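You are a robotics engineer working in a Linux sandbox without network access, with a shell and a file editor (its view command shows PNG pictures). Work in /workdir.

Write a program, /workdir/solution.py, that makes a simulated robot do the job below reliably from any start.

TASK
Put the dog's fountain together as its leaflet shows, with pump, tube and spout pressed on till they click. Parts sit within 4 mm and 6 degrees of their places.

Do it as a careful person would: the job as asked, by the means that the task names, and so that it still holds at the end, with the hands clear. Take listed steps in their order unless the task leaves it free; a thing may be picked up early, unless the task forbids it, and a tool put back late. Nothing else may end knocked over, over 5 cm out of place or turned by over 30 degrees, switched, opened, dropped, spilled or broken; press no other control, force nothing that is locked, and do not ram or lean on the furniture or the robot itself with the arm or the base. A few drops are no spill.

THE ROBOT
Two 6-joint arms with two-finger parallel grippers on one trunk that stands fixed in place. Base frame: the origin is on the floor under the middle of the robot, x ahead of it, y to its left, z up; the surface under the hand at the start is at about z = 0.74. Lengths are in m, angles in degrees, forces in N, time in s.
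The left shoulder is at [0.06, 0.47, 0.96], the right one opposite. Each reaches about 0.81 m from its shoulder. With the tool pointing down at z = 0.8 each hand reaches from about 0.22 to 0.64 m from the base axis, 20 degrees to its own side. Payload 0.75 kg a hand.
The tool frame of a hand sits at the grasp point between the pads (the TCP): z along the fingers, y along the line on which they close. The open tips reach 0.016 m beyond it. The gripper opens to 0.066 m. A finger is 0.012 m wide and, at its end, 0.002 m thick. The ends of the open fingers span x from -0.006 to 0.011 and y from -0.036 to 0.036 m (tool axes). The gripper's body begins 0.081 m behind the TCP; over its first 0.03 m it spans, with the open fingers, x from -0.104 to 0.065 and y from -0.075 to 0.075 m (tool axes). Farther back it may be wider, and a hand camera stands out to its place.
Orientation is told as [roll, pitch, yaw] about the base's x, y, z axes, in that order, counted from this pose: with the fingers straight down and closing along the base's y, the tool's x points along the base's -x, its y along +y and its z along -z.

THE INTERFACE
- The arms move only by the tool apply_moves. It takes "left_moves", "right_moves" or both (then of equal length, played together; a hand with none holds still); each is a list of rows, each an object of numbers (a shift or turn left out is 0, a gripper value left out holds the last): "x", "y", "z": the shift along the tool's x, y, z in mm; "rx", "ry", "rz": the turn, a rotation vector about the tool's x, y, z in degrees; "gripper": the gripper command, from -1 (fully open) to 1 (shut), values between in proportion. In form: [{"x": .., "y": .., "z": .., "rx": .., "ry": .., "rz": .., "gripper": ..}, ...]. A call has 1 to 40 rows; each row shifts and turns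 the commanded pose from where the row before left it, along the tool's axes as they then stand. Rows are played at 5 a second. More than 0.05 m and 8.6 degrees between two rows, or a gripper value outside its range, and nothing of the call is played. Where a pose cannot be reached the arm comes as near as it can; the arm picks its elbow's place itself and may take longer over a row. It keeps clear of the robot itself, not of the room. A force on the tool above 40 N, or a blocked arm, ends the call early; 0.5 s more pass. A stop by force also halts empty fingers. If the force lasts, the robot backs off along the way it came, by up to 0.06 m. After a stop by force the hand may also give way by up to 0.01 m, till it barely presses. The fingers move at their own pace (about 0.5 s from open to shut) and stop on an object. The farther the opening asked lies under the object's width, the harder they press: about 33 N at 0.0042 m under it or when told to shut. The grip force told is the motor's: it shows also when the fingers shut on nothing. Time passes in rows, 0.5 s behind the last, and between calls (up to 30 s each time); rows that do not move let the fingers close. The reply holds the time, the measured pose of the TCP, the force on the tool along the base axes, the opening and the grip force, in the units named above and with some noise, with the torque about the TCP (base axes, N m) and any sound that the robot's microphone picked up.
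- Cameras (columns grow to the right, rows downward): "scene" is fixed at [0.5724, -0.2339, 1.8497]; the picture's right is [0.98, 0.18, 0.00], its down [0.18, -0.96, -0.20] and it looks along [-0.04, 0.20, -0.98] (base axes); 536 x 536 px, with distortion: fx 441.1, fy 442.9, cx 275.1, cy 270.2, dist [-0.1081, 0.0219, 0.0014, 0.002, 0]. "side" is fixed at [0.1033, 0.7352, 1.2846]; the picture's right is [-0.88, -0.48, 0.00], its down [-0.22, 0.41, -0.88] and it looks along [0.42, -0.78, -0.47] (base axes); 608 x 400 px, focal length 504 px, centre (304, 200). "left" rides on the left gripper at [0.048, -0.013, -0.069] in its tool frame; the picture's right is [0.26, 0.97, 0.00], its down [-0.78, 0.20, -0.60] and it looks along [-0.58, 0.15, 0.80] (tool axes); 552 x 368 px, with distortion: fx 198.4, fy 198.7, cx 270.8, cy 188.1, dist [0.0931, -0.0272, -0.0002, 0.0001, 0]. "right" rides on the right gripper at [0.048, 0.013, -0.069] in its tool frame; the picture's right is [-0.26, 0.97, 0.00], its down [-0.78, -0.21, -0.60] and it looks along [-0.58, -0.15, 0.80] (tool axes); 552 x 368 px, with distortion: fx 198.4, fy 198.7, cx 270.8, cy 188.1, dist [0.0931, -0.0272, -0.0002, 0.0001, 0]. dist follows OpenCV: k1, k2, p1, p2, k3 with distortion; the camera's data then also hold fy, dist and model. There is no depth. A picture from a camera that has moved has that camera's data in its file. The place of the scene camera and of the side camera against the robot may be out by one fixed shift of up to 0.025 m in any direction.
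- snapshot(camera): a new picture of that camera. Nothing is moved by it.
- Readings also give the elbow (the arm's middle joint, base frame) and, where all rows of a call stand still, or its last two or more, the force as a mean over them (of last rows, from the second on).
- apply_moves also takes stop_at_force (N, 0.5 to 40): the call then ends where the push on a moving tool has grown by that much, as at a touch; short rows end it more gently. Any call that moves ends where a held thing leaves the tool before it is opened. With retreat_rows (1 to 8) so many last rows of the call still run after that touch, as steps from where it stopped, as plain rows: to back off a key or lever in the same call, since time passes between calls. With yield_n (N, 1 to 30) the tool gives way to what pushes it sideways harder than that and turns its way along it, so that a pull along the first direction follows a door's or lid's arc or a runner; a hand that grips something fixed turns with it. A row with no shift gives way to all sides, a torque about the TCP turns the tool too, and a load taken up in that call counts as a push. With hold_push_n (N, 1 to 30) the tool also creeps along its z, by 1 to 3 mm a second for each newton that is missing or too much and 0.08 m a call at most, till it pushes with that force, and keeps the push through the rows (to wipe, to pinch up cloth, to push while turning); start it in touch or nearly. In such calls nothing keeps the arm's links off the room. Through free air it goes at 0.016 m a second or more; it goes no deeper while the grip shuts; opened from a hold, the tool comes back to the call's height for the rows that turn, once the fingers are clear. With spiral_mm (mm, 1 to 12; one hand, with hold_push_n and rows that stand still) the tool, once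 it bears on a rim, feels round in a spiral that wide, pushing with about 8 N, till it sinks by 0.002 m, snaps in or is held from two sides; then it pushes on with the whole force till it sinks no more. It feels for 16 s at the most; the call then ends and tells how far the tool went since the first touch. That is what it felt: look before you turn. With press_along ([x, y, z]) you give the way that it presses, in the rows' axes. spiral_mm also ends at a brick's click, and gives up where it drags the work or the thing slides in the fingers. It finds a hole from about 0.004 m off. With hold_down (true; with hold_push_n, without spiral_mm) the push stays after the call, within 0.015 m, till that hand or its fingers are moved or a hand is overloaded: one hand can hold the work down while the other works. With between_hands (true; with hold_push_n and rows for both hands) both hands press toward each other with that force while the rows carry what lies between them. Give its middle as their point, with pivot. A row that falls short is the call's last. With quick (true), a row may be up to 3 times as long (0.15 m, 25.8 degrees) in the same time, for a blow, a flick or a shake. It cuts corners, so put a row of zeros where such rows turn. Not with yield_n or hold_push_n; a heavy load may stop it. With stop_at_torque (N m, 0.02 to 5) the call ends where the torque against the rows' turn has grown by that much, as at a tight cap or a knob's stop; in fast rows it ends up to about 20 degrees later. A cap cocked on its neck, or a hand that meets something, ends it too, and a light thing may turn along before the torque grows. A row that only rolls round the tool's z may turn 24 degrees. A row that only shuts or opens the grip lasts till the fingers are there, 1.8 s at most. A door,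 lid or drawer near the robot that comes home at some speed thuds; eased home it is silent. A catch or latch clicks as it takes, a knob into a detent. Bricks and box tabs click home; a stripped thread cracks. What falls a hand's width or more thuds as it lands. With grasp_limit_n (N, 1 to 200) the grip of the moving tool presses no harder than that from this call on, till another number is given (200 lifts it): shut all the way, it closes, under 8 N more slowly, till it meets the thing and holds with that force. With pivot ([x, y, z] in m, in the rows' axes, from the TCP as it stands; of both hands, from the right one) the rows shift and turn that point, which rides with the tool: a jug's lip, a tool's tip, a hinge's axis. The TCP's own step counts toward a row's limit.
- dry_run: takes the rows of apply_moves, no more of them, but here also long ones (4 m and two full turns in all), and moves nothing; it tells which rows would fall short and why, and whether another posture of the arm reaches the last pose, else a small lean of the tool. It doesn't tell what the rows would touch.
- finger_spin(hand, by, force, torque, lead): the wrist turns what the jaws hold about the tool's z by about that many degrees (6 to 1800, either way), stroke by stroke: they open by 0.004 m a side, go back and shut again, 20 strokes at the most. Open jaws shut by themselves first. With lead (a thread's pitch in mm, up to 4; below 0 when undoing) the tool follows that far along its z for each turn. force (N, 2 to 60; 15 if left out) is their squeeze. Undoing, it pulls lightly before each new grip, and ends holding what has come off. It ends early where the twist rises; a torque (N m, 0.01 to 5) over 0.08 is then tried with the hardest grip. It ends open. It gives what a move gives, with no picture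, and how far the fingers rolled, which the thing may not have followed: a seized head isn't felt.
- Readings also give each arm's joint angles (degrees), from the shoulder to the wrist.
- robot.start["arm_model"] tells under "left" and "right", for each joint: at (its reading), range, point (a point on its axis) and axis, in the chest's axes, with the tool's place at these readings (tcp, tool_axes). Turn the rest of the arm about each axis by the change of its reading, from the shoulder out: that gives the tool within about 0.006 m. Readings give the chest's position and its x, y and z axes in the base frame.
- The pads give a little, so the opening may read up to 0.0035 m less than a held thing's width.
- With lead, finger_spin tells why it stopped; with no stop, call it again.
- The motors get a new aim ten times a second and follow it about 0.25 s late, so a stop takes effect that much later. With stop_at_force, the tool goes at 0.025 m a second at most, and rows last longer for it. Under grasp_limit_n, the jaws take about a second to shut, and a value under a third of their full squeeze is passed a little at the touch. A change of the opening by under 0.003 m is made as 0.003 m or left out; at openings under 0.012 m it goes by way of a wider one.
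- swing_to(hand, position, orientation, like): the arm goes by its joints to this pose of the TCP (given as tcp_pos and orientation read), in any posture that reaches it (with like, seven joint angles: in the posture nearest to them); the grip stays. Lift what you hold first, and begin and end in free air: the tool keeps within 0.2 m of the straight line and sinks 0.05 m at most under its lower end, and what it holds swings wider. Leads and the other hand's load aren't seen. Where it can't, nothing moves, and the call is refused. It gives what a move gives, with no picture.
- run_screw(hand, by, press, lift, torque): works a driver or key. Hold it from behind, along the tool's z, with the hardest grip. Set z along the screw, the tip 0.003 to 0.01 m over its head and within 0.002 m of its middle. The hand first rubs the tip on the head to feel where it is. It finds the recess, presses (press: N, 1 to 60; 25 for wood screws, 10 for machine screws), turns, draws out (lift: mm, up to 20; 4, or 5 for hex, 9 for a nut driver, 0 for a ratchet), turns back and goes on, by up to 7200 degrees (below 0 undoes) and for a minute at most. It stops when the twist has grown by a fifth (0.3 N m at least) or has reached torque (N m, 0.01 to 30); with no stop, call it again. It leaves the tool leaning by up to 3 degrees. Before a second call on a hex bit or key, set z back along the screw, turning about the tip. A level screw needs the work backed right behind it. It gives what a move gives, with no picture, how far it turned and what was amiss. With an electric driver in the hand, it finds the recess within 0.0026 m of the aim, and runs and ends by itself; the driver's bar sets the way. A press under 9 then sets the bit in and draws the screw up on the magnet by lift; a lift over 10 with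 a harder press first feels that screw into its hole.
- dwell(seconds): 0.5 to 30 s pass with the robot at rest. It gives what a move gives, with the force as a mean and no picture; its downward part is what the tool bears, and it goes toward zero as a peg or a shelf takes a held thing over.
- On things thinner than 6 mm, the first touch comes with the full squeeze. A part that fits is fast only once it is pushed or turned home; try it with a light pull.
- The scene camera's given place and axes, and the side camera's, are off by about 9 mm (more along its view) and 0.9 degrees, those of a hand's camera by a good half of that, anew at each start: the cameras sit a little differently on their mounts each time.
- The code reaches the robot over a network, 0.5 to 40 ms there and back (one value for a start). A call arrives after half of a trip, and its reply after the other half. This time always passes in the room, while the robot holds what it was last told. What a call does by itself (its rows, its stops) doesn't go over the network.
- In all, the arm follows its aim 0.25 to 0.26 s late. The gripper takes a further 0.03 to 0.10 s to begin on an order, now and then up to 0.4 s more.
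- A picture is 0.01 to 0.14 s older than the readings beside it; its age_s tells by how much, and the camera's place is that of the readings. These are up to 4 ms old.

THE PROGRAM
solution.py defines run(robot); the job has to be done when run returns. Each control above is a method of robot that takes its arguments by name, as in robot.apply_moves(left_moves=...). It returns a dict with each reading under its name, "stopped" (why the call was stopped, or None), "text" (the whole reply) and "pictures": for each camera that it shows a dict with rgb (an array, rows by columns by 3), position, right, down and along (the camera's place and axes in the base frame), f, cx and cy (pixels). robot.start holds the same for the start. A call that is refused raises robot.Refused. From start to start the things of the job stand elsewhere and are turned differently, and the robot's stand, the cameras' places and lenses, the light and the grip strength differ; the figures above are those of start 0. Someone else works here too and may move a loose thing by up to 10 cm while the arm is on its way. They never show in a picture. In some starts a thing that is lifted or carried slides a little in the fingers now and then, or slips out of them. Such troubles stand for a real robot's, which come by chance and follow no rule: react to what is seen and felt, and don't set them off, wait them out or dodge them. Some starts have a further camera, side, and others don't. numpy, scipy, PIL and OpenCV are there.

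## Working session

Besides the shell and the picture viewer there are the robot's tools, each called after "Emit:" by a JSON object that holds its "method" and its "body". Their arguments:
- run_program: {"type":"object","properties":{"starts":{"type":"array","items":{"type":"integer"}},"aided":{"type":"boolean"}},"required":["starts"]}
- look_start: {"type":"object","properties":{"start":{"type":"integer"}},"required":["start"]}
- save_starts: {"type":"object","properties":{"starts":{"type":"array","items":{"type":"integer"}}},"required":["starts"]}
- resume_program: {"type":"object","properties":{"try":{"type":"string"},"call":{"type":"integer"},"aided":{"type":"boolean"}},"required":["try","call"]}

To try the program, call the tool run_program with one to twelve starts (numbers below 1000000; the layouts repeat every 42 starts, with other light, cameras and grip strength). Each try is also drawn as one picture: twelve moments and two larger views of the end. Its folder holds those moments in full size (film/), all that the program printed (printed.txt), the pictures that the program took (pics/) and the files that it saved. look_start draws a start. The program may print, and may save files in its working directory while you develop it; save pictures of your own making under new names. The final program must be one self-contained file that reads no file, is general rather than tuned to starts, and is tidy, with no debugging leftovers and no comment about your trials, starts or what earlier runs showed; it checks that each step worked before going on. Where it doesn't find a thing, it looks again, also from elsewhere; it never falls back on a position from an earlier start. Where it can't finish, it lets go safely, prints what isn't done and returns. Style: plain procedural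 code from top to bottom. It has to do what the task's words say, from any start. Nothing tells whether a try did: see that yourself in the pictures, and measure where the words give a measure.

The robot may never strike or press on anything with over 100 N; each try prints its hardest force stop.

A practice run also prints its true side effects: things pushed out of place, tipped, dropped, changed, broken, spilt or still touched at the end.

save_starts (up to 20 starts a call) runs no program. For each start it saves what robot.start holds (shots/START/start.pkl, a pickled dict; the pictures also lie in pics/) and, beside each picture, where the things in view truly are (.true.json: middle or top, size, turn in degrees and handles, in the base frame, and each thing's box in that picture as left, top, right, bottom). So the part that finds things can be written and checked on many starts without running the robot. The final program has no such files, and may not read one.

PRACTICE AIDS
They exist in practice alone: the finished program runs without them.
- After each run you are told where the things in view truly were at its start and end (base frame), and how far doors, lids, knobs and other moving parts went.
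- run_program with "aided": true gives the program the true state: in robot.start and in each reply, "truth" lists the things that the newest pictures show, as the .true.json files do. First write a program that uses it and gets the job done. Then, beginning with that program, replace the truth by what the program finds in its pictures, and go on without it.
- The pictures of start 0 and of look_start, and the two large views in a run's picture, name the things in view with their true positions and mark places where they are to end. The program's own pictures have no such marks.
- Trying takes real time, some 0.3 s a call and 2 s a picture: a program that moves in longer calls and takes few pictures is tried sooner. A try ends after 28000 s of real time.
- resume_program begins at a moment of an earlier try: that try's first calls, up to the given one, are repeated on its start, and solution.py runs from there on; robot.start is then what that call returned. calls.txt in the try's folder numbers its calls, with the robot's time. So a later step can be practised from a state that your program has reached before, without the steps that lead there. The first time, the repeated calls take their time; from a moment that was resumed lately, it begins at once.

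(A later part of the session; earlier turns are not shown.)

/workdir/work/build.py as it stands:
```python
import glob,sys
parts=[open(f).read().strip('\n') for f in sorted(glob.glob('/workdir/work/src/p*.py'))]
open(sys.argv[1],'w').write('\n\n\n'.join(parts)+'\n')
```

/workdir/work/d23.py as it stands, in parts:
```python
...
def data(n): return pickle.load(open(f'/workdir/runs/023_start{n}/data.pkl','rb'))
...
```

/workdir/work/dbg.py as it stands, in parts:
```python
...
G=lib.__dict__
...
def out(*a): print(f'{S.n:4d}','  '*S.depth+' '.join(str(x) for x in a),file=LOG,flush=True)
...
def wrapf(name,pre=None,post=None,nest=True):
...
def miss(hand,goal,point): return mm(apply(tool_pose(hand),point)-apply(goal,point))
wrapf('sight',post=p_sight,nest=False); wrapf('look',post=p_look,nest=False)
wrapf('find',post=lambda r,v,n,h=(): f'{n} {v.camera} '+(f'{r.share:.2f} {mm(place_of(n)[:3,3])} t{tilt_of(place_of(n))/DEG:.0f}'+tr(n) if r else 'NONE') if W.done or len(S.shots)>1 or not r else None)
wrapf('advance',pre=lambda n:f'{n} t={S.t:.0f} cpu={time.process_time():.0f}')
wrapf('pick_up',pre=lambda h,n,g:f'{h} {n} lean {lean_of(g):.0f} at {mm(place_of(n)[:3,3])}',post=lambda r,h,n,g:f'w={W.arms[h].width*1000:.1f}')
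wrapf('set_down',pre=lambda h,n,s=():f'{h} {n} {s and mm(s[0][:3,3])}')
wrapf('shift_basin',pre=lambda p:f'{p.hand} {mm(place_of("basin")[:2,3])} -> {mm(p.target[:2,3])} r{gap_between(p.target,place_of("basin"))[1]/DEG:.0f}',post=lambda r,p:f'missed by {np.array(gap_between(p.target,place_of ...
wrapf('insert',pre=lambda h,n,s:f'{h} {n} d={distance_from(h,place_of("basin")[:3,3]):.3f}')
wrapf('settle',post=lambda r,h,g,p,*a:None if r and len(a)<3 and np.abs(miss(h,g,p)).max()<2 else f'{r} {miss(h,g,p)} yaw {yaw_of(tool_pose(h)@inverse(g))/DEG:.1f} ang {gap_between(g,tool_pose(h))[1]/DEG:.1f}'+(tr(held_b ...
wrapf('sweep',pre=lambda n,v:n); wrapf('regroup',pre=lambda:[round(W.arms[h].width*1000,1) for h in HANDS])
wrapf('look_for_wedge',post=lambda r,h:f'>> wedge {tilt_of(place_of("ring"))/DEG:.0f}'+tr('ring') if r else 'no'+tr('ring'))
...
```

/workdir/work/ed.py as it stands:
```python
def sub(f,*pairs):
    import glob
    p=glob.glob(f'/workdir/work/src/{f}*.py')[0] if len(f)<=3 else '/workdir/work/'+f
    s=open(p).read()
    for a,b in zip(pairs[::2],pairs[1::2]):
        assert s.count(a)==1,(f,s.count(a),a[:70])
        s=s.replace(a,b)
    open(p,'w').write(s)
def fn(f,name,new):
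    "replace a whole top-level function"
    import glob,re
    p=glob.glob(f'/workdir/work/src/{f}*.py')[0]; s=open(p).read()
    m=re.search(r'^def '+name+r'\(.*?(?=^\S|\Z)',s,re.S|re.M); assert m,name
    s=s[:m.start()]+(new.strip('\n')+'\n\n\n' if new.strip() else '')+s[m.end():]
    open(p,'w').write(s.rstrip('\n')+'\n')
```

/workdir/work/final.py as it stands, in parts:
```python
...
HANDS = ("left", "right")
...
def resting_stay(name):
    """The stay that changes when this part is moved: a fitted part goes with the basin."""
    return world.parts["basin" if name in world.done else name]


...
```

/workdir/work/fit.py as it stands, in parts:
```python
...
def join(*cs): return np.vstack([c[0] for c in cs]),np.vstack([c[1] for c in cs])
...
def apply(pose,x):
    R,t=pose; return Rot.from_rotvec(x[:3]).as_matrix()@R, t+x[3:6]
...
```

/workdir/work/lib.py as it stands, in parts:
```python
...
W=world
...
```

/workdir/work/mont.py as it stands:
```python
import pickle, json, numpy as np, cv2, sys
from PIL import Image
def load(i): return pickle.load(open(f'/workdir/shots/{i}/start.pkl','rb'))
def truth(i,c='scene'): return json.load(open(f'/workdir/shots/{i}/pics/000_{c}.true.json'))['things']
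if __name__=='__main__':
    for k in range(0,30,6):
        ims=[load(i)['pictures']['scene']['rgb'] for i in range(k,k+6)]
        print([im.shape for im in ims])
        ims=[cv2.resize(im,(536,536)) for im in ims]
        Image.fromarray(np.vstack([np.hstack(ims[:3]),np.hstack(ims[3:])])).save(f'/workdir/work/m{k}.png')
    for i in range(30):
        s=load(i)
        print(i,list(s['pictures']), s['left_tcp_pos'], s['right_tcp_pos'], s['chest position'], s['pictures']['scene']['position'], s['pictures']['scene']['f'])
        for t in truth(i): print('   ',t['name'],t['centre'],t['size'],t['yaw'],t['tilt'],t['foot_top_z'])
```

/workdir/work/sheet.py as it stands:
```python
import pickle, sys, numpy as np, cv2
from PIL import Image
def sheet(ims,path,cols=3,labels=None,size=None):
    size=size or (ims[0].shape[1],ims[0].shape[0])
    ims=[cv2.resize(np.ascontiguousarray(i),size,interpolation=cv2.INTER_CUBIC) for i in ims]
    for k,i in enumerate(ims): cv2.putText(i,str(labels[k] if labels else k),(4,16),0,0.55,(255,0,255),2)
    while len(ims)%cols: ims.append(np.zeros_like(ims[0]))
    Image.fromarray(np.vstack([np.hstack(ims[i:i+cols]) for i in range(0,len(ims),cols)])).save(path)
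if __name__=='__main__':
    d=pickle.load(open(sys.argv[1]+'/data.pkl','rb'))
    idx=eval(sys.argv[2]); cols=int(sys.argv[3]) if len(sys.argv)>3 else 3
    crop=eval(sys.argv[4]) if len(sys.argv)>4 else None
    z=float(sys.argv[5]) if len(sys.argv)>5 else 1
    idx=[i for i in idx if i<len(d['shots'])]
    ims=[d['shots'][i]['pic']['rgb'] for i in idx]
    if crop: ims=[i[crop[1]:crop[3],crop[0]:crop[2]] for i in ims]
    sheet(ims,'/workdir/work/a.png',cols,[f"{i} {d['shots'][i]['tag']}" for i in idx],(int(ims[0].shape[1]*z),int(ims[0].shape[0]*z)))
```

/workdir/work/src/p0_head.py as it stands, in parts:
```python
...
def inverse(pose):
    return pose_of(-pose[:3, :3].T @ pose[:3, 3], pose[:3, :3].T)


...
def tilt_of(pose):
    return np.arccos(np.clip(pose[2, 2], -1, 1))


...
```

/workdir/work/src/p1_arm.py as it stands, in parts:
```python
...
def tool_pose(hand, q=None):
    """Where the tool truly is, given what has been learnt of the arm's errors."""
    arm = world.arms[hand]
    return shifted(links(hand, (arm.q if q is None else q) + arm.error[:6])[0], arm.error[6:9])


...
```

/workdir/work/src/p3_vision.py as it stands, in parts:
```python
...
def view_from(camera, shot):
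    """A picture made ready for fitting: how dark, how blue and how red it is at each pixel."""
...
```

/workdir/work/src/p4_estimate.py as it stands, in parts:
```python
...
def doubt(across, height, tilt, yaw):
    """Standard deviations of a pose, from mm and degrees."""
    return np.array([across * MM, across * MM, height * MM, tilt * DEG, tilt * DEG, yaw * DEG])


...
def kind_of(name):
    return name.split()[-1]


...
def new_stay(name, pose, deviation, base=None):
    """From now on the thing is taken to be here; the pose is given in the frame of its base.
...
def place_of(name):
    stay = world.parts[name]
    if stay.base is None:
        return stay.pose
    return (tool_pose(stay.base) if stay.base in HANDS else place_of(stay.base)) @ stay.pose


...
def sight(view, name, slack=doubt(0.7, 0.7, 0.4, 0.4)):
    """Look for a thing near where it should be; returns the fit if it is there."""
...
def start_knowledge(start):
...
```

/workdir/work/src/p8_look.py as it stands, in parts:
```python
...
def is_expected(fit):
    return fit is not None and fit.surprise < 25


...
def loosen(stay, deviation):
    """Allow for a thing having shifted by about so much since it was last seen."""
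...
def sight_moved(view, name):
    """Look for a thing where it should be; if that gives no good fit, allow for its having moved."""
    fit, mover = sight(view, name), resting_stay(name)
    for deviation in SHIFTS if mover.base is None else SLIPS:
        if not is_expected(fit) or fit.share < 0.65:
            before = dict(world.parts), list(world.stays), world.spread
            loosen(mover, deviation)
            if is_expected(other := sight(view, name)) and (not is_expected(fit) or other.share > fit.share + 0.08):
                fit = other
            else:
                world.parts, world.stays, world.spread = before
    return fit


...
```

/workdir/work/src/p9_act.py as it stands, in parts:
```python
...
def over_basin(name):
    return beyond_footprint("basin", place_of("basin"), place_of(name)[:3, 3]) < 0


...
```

```bash
cd /workdir/work; export OMP_NUM_THREADS=1 OPENBLAS_NUM_THREADS=1; cat > t3.py <<'EOF'
# looks at loose or seated parts: how much better does a loosened fit get, and how far off is it then
from lib import *
from mont import load
import collections
ST=load(0); R=collections.defaultdict(list)
for p in sorted(glob.glob('/workdir/runs/054*/data.pkl')):
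    for i,d in enumerate(pickle.load(open(p,'rb'))):
        if 'places' not in d or not d.get('tag'): continue
        t=d['tag'].split(); name=t[-1] if t[-1]!='filter' else ' '.join(t[-2:]); h=d['cam']
        if name not in d['places']: continue
        P=d['places'][name]; tool=d['eye']@inverse(d['mount']); held=inverse(tool)@P
        if name!='basin' and np.linalg.norm(apply(held,[0,0,FITTINGS[kind_of(name)].grip])-PINCH)<.012: continue
        start_knowledge(ST); W.spread=W.spread*1e-4
        for k in HANDS: W.arms[k].q=d['q'][k]; W.arms[k].width=d['w'][k]
        W.arms[h].mount=d['mount']; C=tool_pose(h)@inverse(tool)
        for n,Q in d['places'].items(): new_stay(n,C@Q,doubt(1,1,1,1))
        seated=name!='basin' and over_basin(name)
        if seated: new_stay(name,inverse(place_of('basin'))@place_of(name),doubt(1,1,1,1),'basin')
        v=view_from(h,d['pic']); f=sight(v,name); mover=W.parts[name]
        if not f: continue
        best=(0,0,0)
        for dev in SLIPS if seated else SHIFTS:
            loosen(mover,dev); g=sight(v,name)
            if is_expected(g): E=inverse(f.pose)@g.pose; best=max(best,(round(g.share-f.share,3),round(np.linalg.norm(E[:3,3])*1000,1),round(tilt_of(E)/DEG,1)))
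        R[kind_of(name),seated].append(tuple(map(float,best)))
for k in sorted(R): print(k,len(R[k]),sorted(R[k])[-3:])
EOF
python3 t3.py
```

```text
('basin', False) 44 [(0.003, 0.2, 0.2), (0.011, 8.3, 3.6), (0.012, 7.7, 2.9)]
('cap', np.False_) 20 [(0.011, 0.4, 1.5), (0.016, 1.6, 0.6), (0.024, 0.6, 0.3)]
('filter', np.False_) 34 [(0.002, 0.1, 0.3), (0.002, 0.2, 0.4), (0.013, 0.0, 0.0)]
('filter', np.True_) 8 [(0.0, 0.1, 0.1), (0.001, 0.0, 0.0), (0.003, 0.2, 0.3)]
('plate', np.False_) 17 [(0.002, 0.1, 0.0), (0.003, 0.0, 0.0), (0.004, 0.1, 0.1)]
('plate', np.True_) 8 [(0.0, 0.0, 0.0), (0.002, 0.0, 0.0), (0.002, 0.0, 0.0)]
('pump', np.False_) 18 [(0.012, 0.3, 0.7), (0.017, 0.1, 0.2), (0.029, 0.2, 0.3)]
('ring', np.False_) 8 [(0.0, 0.0, 0.0), (0.001, 0.0, 0.0), (0.005, 0.0, 0.1)]
('ring', np.True_) 4 [(0.003, 0.1, 0.3), (0.01, 0.2, 0.2), (0.029, 0.8, 1.7)]
('tray', np.False_) 18 [(0.0, 0.0, 0.1), (0.001, 0.0, 0.0), (0.002, 0.0, 0.1)]
('tray', np.True_) 16 [(0.001, 0.5, 0.8), (0.002, 0.1, 0.2), (0.004, 0.1, 0.0)]
('tube', np.False_) 10 [(0.098, 19.8, 2.7), (0.129, 6.1, 2.3), (0.16, 9.0, 4.1)]
```

```bash
cd /workdir/work; export OMP_NUM_THREADS=1 OPENBLAS_NUM_THREADS=1; sed -i 's|        R\[kind_of(name),seated\]|        if name=="tube": print(p[14:26],i,"%.2f"%f.share,best,[(round(x[2],2),round(x[4])) for x in d["fits"] if x[0]=="tube"])\n        R[kind_of(name),seated]|; s|if name not in d\[.places.\]: continue|if name!="tube" or name not in d["places"]: continue|' t3.py; python3 t3.py | sed 's/np.float64//g'; grep -h "tube:.*\[" ../runs/054*/log.txt | grep -v "| in" | cut -c1-200
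```

```text
054_start130 38 0.80 ((0.001), (0.3), (0.3)) [((0.78), 0)]
054_start130 39 0.78 (0, 0, 0) [((0.78), 0)]
054_start61/ 37 0.78 (0, 0, 0) [((0.78), 0)]
054_start61/ 38 0.79 (0, 0, 0) [((0.79), 0)]
054_start84/ 27 0.62 ((0.098), (19.8), (2.7)) [((0.62), 2), ((0.62), 0)]
054_start84/ 56 0.85 (0, 0, 0) [((0.85), 0)]
054_start84/ 57 0.80 (0, 0, 0) [((0.8), 0)]
054_start88/ 10 0.76 ((0.01), (15.6), (2.1)) [((0.75), 2)]
054_start88/ 37 0.65 ((0.16), (9.0), (4.1)) [((0.65), 0), ((0.65), 0)]
054_start88/ 38 0.67 ((0.129), (6.1), (2.3)) [((0.67), 0)]
('tube', np.False_) 10 [(0.098, 19.8, 2.7), (0.129, 6.1, 2.3), (0.16, 9.0, 4.1)]
 216     look #38 r ok  ba pl ri pu tube:0.78/57/0[-0.  -0.1 -0.1] T[370. -95. 788.] t0
 219     look #39 r ok  ba pl ri pu tube:0.78/57/0[-0.3  0.   0.4] T[370. -95. 788.] t0
 208     look #37 r ok  ba pl tr tube:0.78/57/0[ 0.2  0.4 -0.4] T[ 362. -113.  788.] t0
 212     look #38 r ok  ba pl tr tube:0.79/59/0[-0.1 -0.1 -0.3] T[ 362. -113.  788.] t0
  94   look #27 r ok  ba pl ri tr ca tube:0.62/47/2[-0.2  0.5  0.1] tube:0.62/47/0[-0.5  0.8  0.1] T[ 381. -131.  788.] t0
 262     look #56 r ok  ba pl ri pu ca tube:0.85/61/0[-0.1 -0.  -0.3] T[ 380. -131.  788.] t0
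 265     look #57 r ok  ba pl ri pu ca tube:0.80/59/0[-0.4  0.1 -0.2] T[ 380. -131.  788.] t0
  37   look #10 r ok  pl ba ri tr tube:0.75/56/2[ 0.2 -0.  -0.2] pu T[370. -95. 788.] t0
 212     look #37 r ok  ba pl tr tube:0.65/49/0[-0.   0.1 -0.3] tube:0.65/49/0[-0.   0.1 -0.4] T[370. -95. 788.] t0
 216     look #38 r ok  ba pl tr tube:0.67/50/0[ 0.1  0.1 -0.5] T[370. -95. 788.] t0
```

```bash
cd /workdir/work; export OMP_NUM_THREADS=1 OPENBLAS_NUM_THREADS=1; cat > e.py <<'EOF'
from ed import *
sub('p8','''    """Look for a thing where it should be; if that gives no good fit, allow for its having moved."""''',
'''    """Look for a thing where it should be. If it is in a hand or fits poorly there, see whether it has moved."""''',
'if not is_expected(fit) or fit.share < 0.65:','if mover.base in HANDS or not is_expected(fit) or fit.share < 0.65:',
'fit.share + 0.08','fit.share + 0.05')
sub('dbg.py',"wrapf('sight',post=p_sight,nest=False);","""wrapf('sight',post=p_sight,nest=False)
_sm=G['sight_moved']
def sm(v,n):
    k=len(S.cur['fits']); s0=resting_stay(n); r=_sm(v,n); F=S.cur['fits'][k:]
    if r and resting_stay(n) is not s0 and F and F[0][4]<25: out('switch',n,f'{F[0][2]:.2f}->{r.share:.2f}')
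    S.cur['fits'][k:]=[f for f in F if r and f[1] is r.pose] or F[:1]
    return r
G['sight_moved']=sm
pass;""")
EOF
python3 e.py; python3 -c "import dbg" ; rm -f log.txt; cp -r src src_055; python3 build.py final.py; cat ../solution.py; ls hook.py
```

```text
import sys; sys.path.insert(0,'/workdir/work')
from dbg import runls: cannot access 'hook.py': No such file or directory
```

Emit:
{"method": "run_program", "body": {"starts": [85,87,89,91,93,95,98,101,105,110,135,172], "aided": true}}

```text
start 85: the program ran to its end; ended at 676 s after 553 calls; force stops 0; side effects: none; picture: runs/055_start85/film.png
truly, at the start (base frame, m): fountain basin middle [0.551, 0.023, 0.787], turned -94.0 degrees; foam ring middle [0.535, -0.19, 0.761], turned 159.0 degrees; filter tray middle [0.555, 0.233, 0.762], turned -13.0 degrees; carbon filter middle [0.394, 0.32, 0.757], turned -143.0 degrees; carbon filter middle [0.393, 0.208, 0.757], turned 16.0 degrees; drinking plate middle [0.579, -0.374, 0.762], turned -62.0 degrees; water pump middle [0.376, 0.106, 0.77], turned -132.0 degrees; riser tube middle [0.38, -0.108, 0.788], turned -91.0 degrees; spout cap middle [0.358, -0.295, 0.763], turned 141.0 degrees; beige work board middle [0.481, -0.024, 0.749], turned -91.0 degrees
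truly, at the end (base frame, m): fountain basin middle [0.36, 0.048, 0.787], turned -109.0 degrees; foam ring middle [0.362, 0.048, 0.772], turned -159.0 degrees; filter tray middle [0.361, 0.047, 0.808], turned -109.0 degrees; carbon filter middle [0.343, -0.007, 0.807], turned 159.0 degrees; carbon filter middle [0.379, 0.099, 0.807], turned 6.0 degrees; drinking plate middle [0.362, 0.049, 0.83], turned 71.0 degrees; water pump middle [0.36, 0.048, 0.776], turned -100.0 degrees; riser tube middle [0.36, 0.048, 0.824], turned -103.0 degrees; spout cap middle [0.36, 0.048, 0.864], turned 173.0 degrees; folded blue shorts middle [0.462, 0.745, 0.764], turned -89.0 degrees; folded grey shorts middle [0.454, 0.742, 0.748], turned -91.0 degrees
Trouble: the right arm stopped in row 5 (right hand): the held thing left the tool; the commanded pose is now the measured one.
The fountain is put together.

start 87: the program ran to its end; ended at 621 s after 536 calls; force stops 0; side effects: none; picture: runs/055_start87/film.png
truly, at the start (base frame, m): fountain basin middle [0.471, 0.09, 0.787], turned -176.0 degrees; foam ring middle [0.358, -0.219, 0.761], turned 164.0 degrees; filter tray middle [0.586, 0.273, 0.762], turned -175.0 degrees; carbon filter middle [0.413, 0.405, 0.757], turned -120.0 degrees; carbon filter middle [0.336, 0.241, 0.757], turned -88.0 degrees; drinking plate middle [0.566, -0.172, 0.762], turned 143.0 degrees; water pump middle [0.502, 0.396, 0.77], turned -150.0 degrees; riser tube middle [0.368, -0.012, 0.788], turned -89.0 degrees; spout cap middle [0.313, -0.097, 0.763], turned 52.0 degrees; beige work board middle [0.466, 0.075, 0.749], turned -89.0 degrees
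truly, at the end (base frame, m): fountain basin middle [0.335, 0.094, 0.787], turned -174.0 degrees; foam ring middle [0.336, 0.094, 0.772], turned -126.0 degrees; filter tray middle [0.336, 0.093, 0.808], turned -175.0 degrees; carbon filter middle [0.28, 0.087, 0.807], turned -149.0 degrees; carbon filter middle [0.392, 0.098, 0.807], turned -176.0 degrees; drinking plate middle [0.336, 0.095, 0.83], turned -174.0 degrees; water pump middle [0.335, 0.094, 0.776], turned 176.0 degrees; riser tube middle [0.335, 0.094, 0.824], turned -23.0 degrees; spout cap middle [0.335, 0.094, 0.864], turned 60.0 degrees; folded blue shorts middle [0.462, 0.745, 0.764], turned -89.0 degrees; folded grey shorts middle [0.454, 0.742, 0.748], turned -91.0 degrees
The fountain is put together.

start 89: the program ran to its end; ended at 535 s after 448 calls; force stops 0; side effects: none; picture: runs/055_start89/film.png
truly, at the start (base frame, m): fountain basin middle [0.533, 0.062, 0.787], turned 10.0 degrees; foam ring middle [0.365, -0.211, 0.761], turned 69.0 degrees; filter tray middle [0.549, 0.272, 0.762], turned -155.0 degrees; carbon filter middle [0.348, 0.305, 0.757], turned -112.0 degrees; carbon filter middle [0.34, 0.163, 0.757], turned -122.0 degrees; drinking plate middle [0.547, -0.248, 0.762], turned 177.0 degrees; water pump middle [0.329, 0.401, 0.77], turned -76.0 degrees; riser tube middle [0.331, -0.092, 0.788], turned -89.0 degrees; spout cap middle [0.521, -0.105, 0.763], turned 155.0 degrees; beige work board middle [0.43, -0.005, 0.749], turned -89.0 degrees
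truly, at the end (base frame, m): fountain basin middle [0.355, 0.029, 0.787], turned 12.0 degrees; foam ring middle [0.355, 0.03, 0.772], turned 89.0 degrees; filter tray middle [0.355, 0.03, 0.808], turned -168.0 degrees; carbon filter middle [0.411, 0.041, 0.807], turned -110.0 degrees; carbon filter middle [0.301, 0.018, 0.807], turned -111.0 degrees; drinking plate middle [0.356, 0.03, 0.83], turned -168.0 degrees; water pump middle [0.355, 0.029, 0.776], turned -123.0 degrees; riser tube middle [0.355, 0.029, 0.824], turned -95.0 degrees; spout cap middle [0.355, 0.029, 0.864], turned 125.0 degrees; folded blue shorts middle [0.412, 0.745, 0.764], turned -89.0 degrees; folded grey shorts middle [0.404, 0.742, 0.748], turned -91.0 degrees
Trouble: the cap is not where it was.
The fountain is put together.

start 91: the program ran to its end; ended at 630 s after 502 calls; force stops 0; side effects: none; picture: runs/055_start91/film.png
truly, at the start (base frame, m): fountain basin middle [0.513, -0.176, 0.787], turned 84.0 degrees; foam ring middle [0.321, -0.015, 0.76], turned -96.0 degrees; filter tray middle [0.583, 0.215, 0.762], turned -94.0 degrees; carbon filter middle [0.414, 0.271, 0.757], turned -28.0 degrees; carbon filter middle [0.417, 0.034, 0.757], turned -36.0 degrees; drinking plate middle [0.525, -0.451, 0.762], turned 89.0 degrees; water pump middle [0.38, 0.112, 0.77], turned 21.0 degrees; riser tube middle [0.376, -0.219, 0.788], turned -94.0 degrees; spout cap middle [0.369, -0.115, 0.763], turned -98.0 degrees; beige work board middle [0.483, -0.142, 0.749], turned -94.0 degrees
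truly, at the end (base frame, m): fountain basin middle [0.379, 0.027, 0.787], turned 141.0 degrees; foam ring middle [0.38, 0.027, 0.772], turned -47.0 degrees; filter tray middle [0.381, 0.028, 0.808], turned -39.0 degrees; carbon filter middle [0.338, 0.063, 0.807], turned -80.0 degrees; carbon filter middle [0.425, -0.008, 0.807], turned -41.0 degrees; drinking plate middle [0.379, 0.029, 0.83], turned 141.0 degrees; water pump middle [0.379, 0.027, 0.776], turned 103.0 degrees; riser tube middle [0.379, 0.027, 0.824], turned -44.0 degrees; spout cap middle [0.379, 0.027, 0.864], turned -89.0 degrees; folded blue shorts middle [0.462, 0.645, 0.764], turned -89.0 degrees; folded grey shorts middle [0.454, 0.642, 0.748], turned -91.0 degrees
The fountain is put together.

start 93: the program ran to its end; ended at 792 s after 692 calls; force stops 0; side effects: none; picture: runs/055_start93/film.png
truly, at the start (base frame, m): fountain basin middle [0.586, -0.07, 0.787], turned -146.0 degrees; foam ring middle [0.363, -0.106, 0.761], turned 3.0 degrees; filter tray middle [0.576, 0.202, 0.762], turned 151.0 degrees; carbon filter middle [0.367, 0.301, 0.757], turned -40.0 degrees; carbon filter middle [0.375, 0.092, 0.757], turned 176.0 degrees; drinking plate middle [0.537, -0.286, 0.762], turned -178.0 degrees; water pump middle [0.385, 0.024, 0.77], turned -70.0 degrees; riser tube middle [0.369, -0.162, 0.788], turned -89.0 degrees; spout cap middle [0.346, -0.214, 0.763], turned 76.0 degrees; beige work board middle [0.468, -0.076, 0.749], turned -89.0 degrees
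truly, at the end (base frame, m): fountain basin middle [0.408, -0.014, 0.787], turned -170.0 degrees; foam ring middle [0.409, -0.015, 0.772], turned 100.0 degrees; filter tray middle [0.409, -0.016, 0.808], turned -170.0 degrees; carbon filter middle [0.354, -0.026, 0.807], turned -48.0 degrees; carbon filter middle [0.465, -0.007, 0.807], turned -162.0 degrees; drinking plate middle [0.409, -0.013, 0.83], turned -170.0 degrees; water pump middle [0.408, -0.014, 0.776], turned -81.0 degrees; riser tube middle [0.408, -0.014, 0.824], turned -84.0 degrees; spout cap middle [0.408, -0.014, 0.864], turned 86.0 degrees; folded blue shorts middle [0.462, 0.645, 0.764], turned -89.0 degrees; folded grey shorts middle [0.454, 0.642, 0.748], turned -91.0 degrees
Trouble: the left arm stopped in row 1 (left hand): the held thing left the tool; the commanded pose is now the measured one.
Trouble: the second filter does not go in.
The fountain is put together.

start 95: the program ran to its end; ended at 601 s after 489 calls; force stops 0; side effects: none; picture: runs/055_start95/film.png
truly, at the start (base frame, m): fountain basin middle [0.501, 0.025, 0.787], turned -14.0 degrees; foam ring middle [0.295, 0.035, 0.761], turned -114.0 degrees; filter tray middle [0.499, 0.282, 0.762], turned -173.0 degrees; carbon filter middle [0.34, 0.408, 0.757], turned -171.0 degrees; carbon filter middle [0.298, 0.286, 0.757], turned 13.0 degrees; drinking plate middle [0.518, -0.243, 0.762], turned -15.0 degrees; water pump middle [0.342, 0.143, 0.77], turned 150.0 degrees; riser tube middle [0.322, -0.048, 0.788], turned -91.0 degrees; spout cap middle [0.327, -0.211, 0.763], turned 20.0 degrees; beige work board middle [0.423, 0.036, 0.749], turned -91.0 degrees
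truly, at the end (base frame, m): fountain basin middle [0.333, 0.063, 0.787], turned -11.0 degrees; foam ring middle [0.334, 0.062, 0.772], turned -66.0 degrees; filter tray middle [0.334, 0.061, 0.808], turned 169.0 degrees; carbon filter middle [0.28, 0.071, 0.807], turned 148.0 degrees; carbon filter middle [0.39, 0.05, 0.807], turned 2.0 degrees; drinking plate middle [0.333, 0.063, 0.83], turned -11.0 degrees; water pump middle [0.333, 0.063, 0.776], turned 179.0 degrees; riser tube middle [0.333, 0.063, 0.824], turned -65.0 degrees; spout cap middle [0.333, 0.063, 0.864], turned 39.0 degrees; folded blue shorts middle [0.412, 0.745, 0.764], turned -89.0 degrees; folded grey shorts middle [0.404, 0.742, 0.748], turned -91.0 degrees
Trouble: the tray is not where it was.
The fountain is put together.

start 98: the program ran to its end; ended at 625 s after 506 calls; force stops 0; side effects: none; picture: runs/055_start98/film.png
truly, at the start (base frame, m): fountain basin middle [0.521, -0.113, 0.787], turned -114.0 degrees; foam ring middle [0.319, -0.08, 0.761], turned 51.0 degrees; filter tray middle [0.525, 0.146, 0.762], turned 17.0 degrees; carbon filter middle [0.332, 0.185, 0.757], turned -20.0 degrees; carbon filter middle [0.304, 0.065, 0.757], turned -75.0 degrees; drinking plate middle [0.495, -0.4, 0.762], turned 137.0 degrees; water pump middle [0.314, -0.007, 0.77], turned -90.0 degrees; riser tube middle [0.315, -0.182, 0.788], turned -90.0 degrees; spout cap middle [0.266, -0.368, 0.763], turned -4.0 degrees; beige work board middle [0.414, -0.097, 0.749], turned -90.0 degrees
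truly, at the end (base frame, m): fountain basin middle [0.365, -0.039, 0.787], turned -128.0 degrees; foam ring middle [0.364, -0.039, 0.772], turned 3.0 degrees; filter tray middle [0.365, -0.041, 0.808], turned 52.0 degrees; carbon filter middle [0.4, 0.003, 0.807], turned -48.0 degrees; carbon filter middle [0.331, -0.085, 0.807], turned -110.0 degrees; drinking plate middle [0.365, -0.039, 0.83], turned -129.0 degrees; water pump middle [0.365, -0.039, 0.776], turned -148.0 degrees; riser tube middle [0.365, -0.039, 0.824], turned -117.0 degrees; spout cap middle [0.365, -0.039, 0.864], turned 28.0 degrees; folded blue shorts middle [0.412, 0.595, 0.764], turned -89.0 degrees; folded grey shorts middle [0.404, 0.592, 0.748], turned -91.0 degrees
Trouble: the left arm stopped in row 7 (left hand): the held thing left the tool; the commanded pose is now the measured one.
The fountain is put together.

start 101: the program ran to its end; ended at 567 s after 478 calls; force stops 0; side effects: none; picture: runs/055_start101/film.png
truly, at the start (base frame, m): fountain basin middle [0.555, -0.079, 0.787], turned 106.0 degrees; foam ring middle [0.286, -0.272, 0.761], turned 51.0 degrees; filter tray middle [0.552, 0.192, 0.762], turned 43.0 degrees; carbon filter middle [0.326, 0.25, 0.757], turned -111.0 degrees; carbon filter middle [0.376, 0.136, 0.757], turned -53.0 degrees; drinking plate middle [0.536, -0.398, 0.762], turned -159.0 degrees; water pump middle [0.356, 0.007, 0.77], turned -179.0 degrees; riser tube middle [0.325, -0.199, 0.788], turned -90.0 degrees; spout cap middle [0.268, -0.391, 0.763], turned -50.0 degrees; beige work board middle [0.425, -0.114, 0.749], turned -90.0 degrees
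truly, at the end (base frame, m): fountain basin middle [0.327, -0.029, 0.787], turned 81.0 degrees; foam ring middle [0.327, -0.03, 0.772], turned 28.0 degrees; filter tray middle [0.328, -0.031, 0.808], turned 81.0 degrees; carbon filter middle [0.337, 0.024, 0.807], turned -148.0 degrees; carbon filter middle [0.319, -0.087, 0.807], turned -80.0 degrees; drinking plate middle [0.328, -0.03, 0.83], turned -98.0 degrees; water pump middle [0.327, -0.029, 0.776], turned 141.0 degrees; riser tube middle [0.327, -0.029, 0.824], turned -134.0 degrees; spout cap middle [0.327, -0.029, 0.864], turned -26.0 degrees; folded blue shorts middle [0.412, 0.595, 0.764], turned -89.0 degrees; folded grey shorts middle [0.404, 0.592, 0.748], turned -91.0 degrees
The fountain is put together.

start 105: the program ran to its end; ended at 584 s after 490 calls; force stops 0; side effects: none; picture: runs/055_start105/film.png
truly, at the start (base frame, m): fountain basin middle [0.59, -0.081, 0.787], turned -69.0 degrees; foam ring middle [0.341, -0.078, 0.761], turned -137.0 degrees; filter tray middle [0.56, 0.305, 0.762], turned -99.0 degrees; carbon filter middle [0.597, 0.153, 0.757], turned -84.0 degrees; carbon filter middle [0.504, 0.11, 0.757], turned -67.0 degrees; drinking plate middle [0.577, -0.383, 0.762], turned -25.0 degrees; water pump middle [0.422, 0.046, 0.77], turned 122.0 degrees; riser tube middle [0.388, -0.147, 0.788], turned -93.0 degrees; spout cap middle [0.338, -0.254, 0.763], turned -174.0 degrees; beige work board middle [0.493, -0.067, 0.749], turned -93.0 degrees
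truly, at the end (base frame, m): fountain basin middle [0.397, 0.025, 0.787], turned -56.0 degrees; foam ring middle [0.397, 0.025, 0.772], turned -127.0 degrees; filter tray middle [0.398, 0.024, 0.808], turned -55.0 degrees; carbon filter middle [0.367, 0.069, 0.807], turned -100.0 degrees; carbon filter middle [0.429, -0.021, 0.807], turned -49.0 degrees; drinking plate middle [0.398, 0.026, 0.83], turned -55.0 degrees; water pump middle [0.397, 0.025, 0.776], turned -169.0 degrees; riser tube middle [0.397, 0.025, 0.824], turned -91.0 degrees; spout cap middle [0.397, 0.025, 0.864], turned -159.0 degrees; folded blue shorts middle [0.462, 0.645, 0.764], turned -89.0 degrees; folded grey shorts middle [0.454, 0.642, 0.748], turned -91.0 degrees
The fountain is put together.

start 110: the program ran to its end; ended at 583 s after 478 calls; force stops 0; side effects: none; picture: runs/055_start110/film.png
truly, at the start (base frame, m): fountain basin middle [0.547, -0.051, 0.787], turned 1.0 degrees; foam ring middle [0.391, 0.027, 0.761], turned 75.0 degrees; filter tray middle [0.567, 0.271, 0.762], turned -27.0 degrees; carbon filter middle [0.385, 0.318, 0.757], turned -68.0 degrees; carbon filter middle [0.494, 0.125, 0.757], turned -95.0 degrees; drinking plate middle [0.588, -0.293, 0.762], turned -43.0 degrees; water pump middle [0.411, 0.111, 0.77], turned -34.0 degrees; riser tube middle [0.382, -0.117, 0.788], turned -90.0 degrees; spout cap middle [0.346, -0.182, 0.763], turned -59.0 degrees; beige work board middle [0.483, -0.033, 0.749], turned -90.0 degrees
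truly, at the end (base frame, m): fountain basin middle [0.346, 0.012, 0.787], turned -4.0 degrees; foam ring middle [0.347, 0.012, 0.772], turned 55.0 degrees; filter tray middle [0.347, 0.011, 0.808], turned -5.0 degrees; carbon filter middle [0.29, 0.016, 0.807], turned -62.0 degrees; carbon filter middle [0.402, 0.007, 0.807], turned -67.0 degrees; drinking plate middle [0.345, 0.012, 0.83], turned -5.0 degrees; water pump middle [0.346, 0.012, 0.776], turned -4.0 degrees; riser tube middle [0.346, 0.012, 0.824], turned -85.0 degrees; spout cap middle [0.346, 0.012, 0.864], turned -33.0 degrees; folded blue shorts middle [0.462, 0.695, 0.764], turned -89.0 degrees; folded grey shorts middle [0.454, 0.692, 0.748], turned -91.0 degrees
Trouble: the cap is not where it was.
The fountain is put together.

start 135: the program ran to its end; ended at 584 s after 469 calls; force stops 0; side effects: none; picture: runs/055_start135/film.png
truly, at the start (base frame, m): fountain basin middle [0.586, -0.07, 0.787], turned -146.0 degrees; foam ring middle [0.363, -0.106, 0.761], turned 3.0 degrees; filter tray middle [0.576, 0.202, 0.762], turned 151.0 degrees; carbon filter middle [0.367, 0.301, 0.757], turned -40.0 degrees; carbon filter middle [0.375, 0.092, 0.757], turned 176.0 degrees; drinking plate middle [0.537, -0.286, 0.762], turned -178.0 degrees; water pump middle [0.385, 0.024, 0.77], turned -70.0 degrees; riser tube middle [0.369, -0.162, 0.788], turned -89.0 degrees; spout cap middle [0.346, -0.214, 0.763], turned 76.0 degrees; beige work board middle [0.468, -0.076, 0.749], turned -89.0 degrees
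truly, at the end (base frame, m): fountain basin middle [0.425, -0.015, 0.787], turned -179.0 degrees; foam ring middle [0.424, -0.014, 0.772], turned -41.0 degrees; filter tray middle [0.426, -0.016, 0.808], turned -179.0 degrees; carbon filter middle [0.482, -0.016, 0.807], turned 137.0 degrees; carbon filter middle [0.37, -0.018, 0.807], turned -142.0 degrees; drinking plate middle [0.426, -0.014, 0.83], turned -178.0 degrees; water pump middle [0.425, -0.015, 0.776], turned -74.0 degrees; riser tube middle [0.425, -0.015, 0.824], turned -90.0 degrees; spout cap middle [0.425, -0.015, 0.864], turned 87.0 degrees; folded blue shorts middle [0.462, 0.645, 0.764], turned -89.0 degrees; folded grey shorts middle [0.454, 0.642, 0.748], turned -91.0 degrees
The fountain is put together.

start 172: the program ran to its end; ended at 694 s after 598 calls; force stops 0; side effects: none; picture: runs/055_start172/film.png
truly, at the start (base frame, m): fountain basin middle [0.558, -0.011, 0.787], turned 78.0 degrees; foam ring middle [0.342, -0.011, 0.761], turned -55.0 degrees; filter tray middle [0.596, 0.277, 0.762], turned 163.0 degrees; carbon filter middle [0.443, 0.321, 0.757], turned 97.0 degrees; carbon filter middle [0.379, 0.129, 0.757], turned -6.0 degrees; drinking plate middle [0.558, -0.301, 0.762], turned -117.0 degrees; water pump middle [0.464, 0.151, 0.77], turned -68.0 degrees; riser tube middle [0.37, -0.095, 0.788], turned -93.0 degrees; spout cap middle [0.314, -0.196, 0.763], turned 55.0 degrees; beige work board middle [0.474, -0.015, 0.749], turned -93.0 degrees
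truly, at the end (base frame, m): fountain basin middle [0.464, 0.023, 0.787], turned 51.0 degrees; foam ring middle [0.464, 0.022, 0.772], turned -92.0 degrees; filter tray middle [0.465, 0.021, 0.808], turned 51.0 degrees; carbon filter middle [0.501, 0.064, 0.807], turned 38.0 degrees; carbon filter middle [0.43, -0.023, 0.807], turned -63.0 degrees; drinking plate middle [0.464, 0.023, 0.83], turned -128.0 degrees; water pump middle [0.464, 0.023, 0.776], turned -99.0 degrees; riser tube middle [0.464, 0.023, 0.824], turned -143.0 degrees; spout cap middle [0.464, 0.023, 0.864], turned 79.0 degrees; folded blue shorts middle [0.462, 0.745, 0.764], turned -89.0 degrees; folded grey shorts middle [0.454, 0.742, 0.748], turned -91.0 degrees
The fountain is put together.
```

```bash
cd /workdir/work; grep -h -A1 "switch" ../runs/055*/log.txt | grep -v '^--' | cut -c1-175 | head -70; echo; sed -n '/advance second filter/,/advance plate/p' ../runs/055_start93/log.txt | cut -c1-185 | head -70
```

```text
 278     switch tube 0.70->0.77
 278     look #44 r ok  ba ri tr tube:0.77/27/1[-1.  -0.6  2.1] se fi | in[ 0.3  0.1 42.7] t0.7 T[-4.3  2.6] z46 t1
 566     switch cap 0.62->0.71
 566     look #83 r ok  pl cap:0.71/31/6[ 1.6  1.5 -2.1] tu | in[ 0.6 -0.2 19.6] t0.6 T[ 4.2 -0.4] z123 t2
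 583     switch cap 0.65->0.70
 583     look #84 r ok  pl cap:0.70/32/3[ 1.3  1.2 -1.8] | in[ 0.1 -0.3 20. ] t1.7 T[-2.8  0.3] z117 t1
  37   switch tube 0.63->0.63
  37   look #10 r ok  pl ba tr ri tube:0.63/47/3[ 0.3  0.3 -0.6] T[ 380. -108.  788.] t0
  70     switch pump 0.59->0.65
  70     look #16 l ok  ba pump:0.65/45/4[-1.   0.7  2.5] pl | in[ 1.3  0.5 19.6] t6.2 T[-1.1 -0.9] z16 t1
  78     switch pump 0.54->0.61
  78     look #17 l ok  ba pump:0.61/41/2[ 0.6 -0.2 -0.7] pl | in[ 0.6  0.1 18.4] t5.3 T[0.1 1. ] z15 t5
 178     switch ring 0.68->0.68
 178     look #29 l ok  ba ring:0.68/66/18[-0.7 -0.2  0.4] tr pu | in[ 0.4 -3.  24. ] t13.3 T[ 3.8 -3.3] z25 t14
 387     switch second filter 0.46->0.46
 387     look #64 l ok  tr ba seco:0.46/20/3[-0.7 -0.1  0.5] pl tu | in[ 3.5 -1.7  5.8] t6.4 T[57.1 -1. ] z50 t0 T[-56.    2.9] z63 t1
   9   switch tray 0.54->0.89
   9   look #1 l ok  tray:0.89/293/3[ 0.1 -0.  -0.2] ba T[499. 282. 762.] t0

 358 advance second filter t=440 cpu=37
 362   pick_up left second filter lean 20 at [378.1  89.8 750.2]
 367     look #60 l ok  tr ba seco:0.92/74/0[ 0.4  0.1 -0.1] tu T[57.1 -1. ] z50 t0 T[375.  92. 757.] t0
 371     look #61 l ok  ba seco:0.78/62/0[ 0.4 -0.  -0.2] tu T[57.1 -1. ] z50 t0 T[375.  92. 757.] t0
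 380     look #62 l ok  seco:0.67/44/0[ 0.2 -0.1 -0.2] tr ba fi pl tu | in[-0.2  0.2 14.2] t0.7 T[57.1 -1. ] z50 t0 T[378.  92. 900.] t0
 380   pick_up w=50.4
 380   insert left second filter d=0.611
 384     look #63 l ok  tray:0.92/134/0[ 0. -0. -0.] ba seco:0.70/46/0[ 0.  0. -0.] pl | in[-0.2  0.2 14.2] t0.2 T[57.1 -1. ] z50 t0 T[-56.    2.9] z112 t0 | off[-0.2 -0.7 45.2] t0.2 T[
 387     switch second filter 0.46->0.46
 387     look #64 l ok  tr ba seco:0.46/20/3[-0.7 -0.1  0.5] pl tu | in[ 3.5 -1.7  5.8] t6.4 T[57.1 -1. ] z50 t0 T[-56.    2.9] z63 t1
 399     settle True [-0.4 -0.6  0.6] yaw -0.1 ang 1.7 T[55.2  0.2] z50 t0 T[-58.    2.1] z50 t2
 402     sink [ 0.2 -1.2  9. ] F[ 2.3 -3.8 11.6]
 405     look #65 l ok  tr ba seco:0.65/43/25[ 3.3  0.5 -3.8] tu | in[ 3.5 -1.8  9.9] t0.8 T[57. -2.] z50 t0 T[-57.   -9.1] z59 t1
 417     settle True [-1.3  1.9 -3. ] yaw -0.1 ang 0.7 T[56.  -1.9] z50 t0 T[-59.2   0.2] z49 t5
 420     sink [ 0.2 -0.1  5.2] F[-9.4  9.8 13.4]
 423     look #66 l ok  tr ba seco:0.76/49/19[ 3.1  0.5 -3.4] tu | in[ 3.4 -1.8  9.9] t1.5 T[58.  -2.1] z50 t0 T[-49.   -9.8] z56 t4
 435     settle True [-0.5  0.2 -2.5] yaw 0.0 ang 1.6 T[57. -2.] z50 t0 T[-56.2  -0.1] z53 t1
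 439     sink [ 1.3 -1.   3. ] F[-5.4  5.4 10. ]
 442     look #67 l ok  seco:0.69/46/13[ 2.5  0.5 -2.9] tu | in[ 3.3 -1.8 10.2] t1.6 T[58.3 -1.1] z50 t0 T[-52.2  -6.7] z53 t2
 449     settle True [-0.3 -0.1  0.1] yaw 0.0 ang 1.6 T[56.4  0.1] z50 t0 T[-60.3   9.4] z55 t2
 453     sink [ 1.7 -2.4  5.8] F[ 2.1 -1.8 11.6]
 456     look #68 l ok  seco:0.72/47/12[ 2.6  0.3 -2.9] tu | in[ 3.2 -1.7  9.7] t0.4 T[57.4  0. ] z50 t0 T[-51.1  -5.8] z55 t0
 461     settle False [-0.  -1.5 13.5] yaw 0.0 ang 2.0 T[54.6  1.4] z50 t0 T[-62.4   8.7] z68 t3
 465     sink [ 2.7 -2.2  6.2] F[-5.9  6.8 10.3]
 468     look #69 l ok  tr seco:0.68/45/10[ 2.4  0.3 -2.7] tu | in[ 3.1 -1.7  9.7] t0.3 T[55.3 -0.7] z50 t0 T[-55.4  -8.3] z55 t1
 474     settle True [0.  0.2 1.3] yaw 0.0 ang 3.0 T[55.4  0.2] z50 t0 T[-65.4   9. ] z54 t5
 478     sink [ 1.7 -2.   6.1] F[ 2.1 -3.3 13.3]
 481     look #70 l ok  tr seco:0.79/49/11[ 2.3  0.2 -2.6] tu | in[ 3.  -1.7  9.3] t1.3 T[57.4  0. ] z50 t0 T[-49.1  -6.1] z53 t3
 493     settle True [-0.6 -0.1  0.2] yaw -0.2 ang 2.6 T[54.7  2.4] z50 t0 T[-56.7   6. ] z54 t4
 497     sink [ 1.1 -1.   4.9] F[ 0.2  3.  12.9]
 500     look #71 l ok  seco:0.80/46/5[ 1.6  0.2 -1.9] | in[ 2.9 -1.7  9.6] t0.8 T[57.7 -1. ] z50 t0 T[-46.2  -3. ] z53 t1
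 512     settle True [0.  0.2 0.1] yaw 0.2 ang 3.8 T[56.7 -0.9] z50 t0 T[-64.9  17.5] z55 t4
 516     sink [ 2.  -1.8  5.7] F[-6.9  9.3 12.1]
 519     look #72 l ok  seco:0.70/45/4[ 1.5  0.3 -1.8] | in[ 2.9 -1.6  9.3] t0.7 T[56.7 -0.9] z50 t0 T[-54.   -6.7] z55 t1
 531     settle True [-0.   0.9 -3.1] yaw 0.1 ang 2.9 T[57.1  1.1] z50 t0 T[-60.9  11.8] z52 t4
 534     sink [ 1.7 -2.1  5.2] F[ 4.8 -7.  12.8]
 534 >> Trouble: the second filter does not go in.
 534 regroup [50.2, 66.0]
 536   look #73 l ok  seco:0.68/38/3[ 1.3  0.1 -1.2] | in[ 2.8 -1.6  9.2] t3.8 T[57.1  1.1] z50 t0 T[-62.3  15.1] z52 t5
 536   set_down left second filter ()
 541     look #74 l ok  seco:0.75/48/4[ 0.8 -0.9 -1.5] tr ba | in[ 2.7 -1.6  8.9] t0.6 T[57.1  1.1] z50 t0 T[375.  89. 781.] t1
 544     sink [ 1.2 -0.6  1.3] F[-12.6  14.6  20.4]
 549     look #75 l ok  ba seco:0.88/70/0[-0.   0.1  0.2] T[56.2  2.3] z50 t0 T[377.  92. 757.] t0
 552 advance second filter t=625 cpu=47
 555   find tray scene 0.88 [411.8 -17.9 795.2] t0 T[0.3 2. ] z46 t0 y0
 558   look #77 r ok  tray:0.85/210/0[-0.  -0.2 -0.1] ba pl fi tu | off[-0.4 -0.5 45.1] t0.2 T[0.3 2. ] z46 t0 y0
 558   pick_up left second filter lean 20 at [379.7  89.2 750. ]
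 564     look #78 l ok  tr ba seco:0.84/68/1[ 0.3  0.1 -0.2] tu T[56.2  2.3] z50 t0 T[377.  92. 757.] t0
 570     look #79 l ok  ba seco:0.76/61/0[ 0.2  0.1 -0.2] tu T[56.2  2.3] z50 t0 T[377.  92. 757.] t0
 584     look #80 l ok  seco:0.66/42/0[ 0.1 -0.2 -0.2] tr ba fi pl ca | in[ 0.3 -0.1 13.6] t1.5 T[56.2  2.3] z50 t0 T[377.  86. 903.] t1
 584   pick_up w=49.9
 584   insert left second filter d=0.601
 588     look #81 l ok  tray:0.92/119/0[ 0.  -0.4  0. ] ba seco:0.67/43/0[ 0.1 -0.1 -0.1] pl tu | in[ 0.3 -0.  13.7] t1.0 T[56.2  2.3] z50 t0 T[-55.9  -0.3] z107 t1 | off[-0.4 -0.6 45.2
 591     look #82 l ok  tr ba seco:0.49/30/4[-1.  -0.1  1. ] tu | in[ 0.4 -0.  12.3] t1.3 T[56.2  2.3] z50 t0 T[-57.2  -2.1] z53 t1
 598     settle True [0.3 0.  1.2] yaw -0.1 ang 0.2 T[56.1  1.3] z50 t0 T[-56.5   1.8] z57 t2
 600     sink [ 1.5 -1.1  1.6] F[-10.   12.5   7.5]
 605     look #83 l ok  tr ba seco:0.80/64/1[ 0.1 -0.1 -0.2] pl tu | off[55.7 -2.4 50.6] t0.2 T[55.3  2.4] z50 t0 T[-57.3   3. ] z50 t0
 605 advance plate t=688 cpu=53
```

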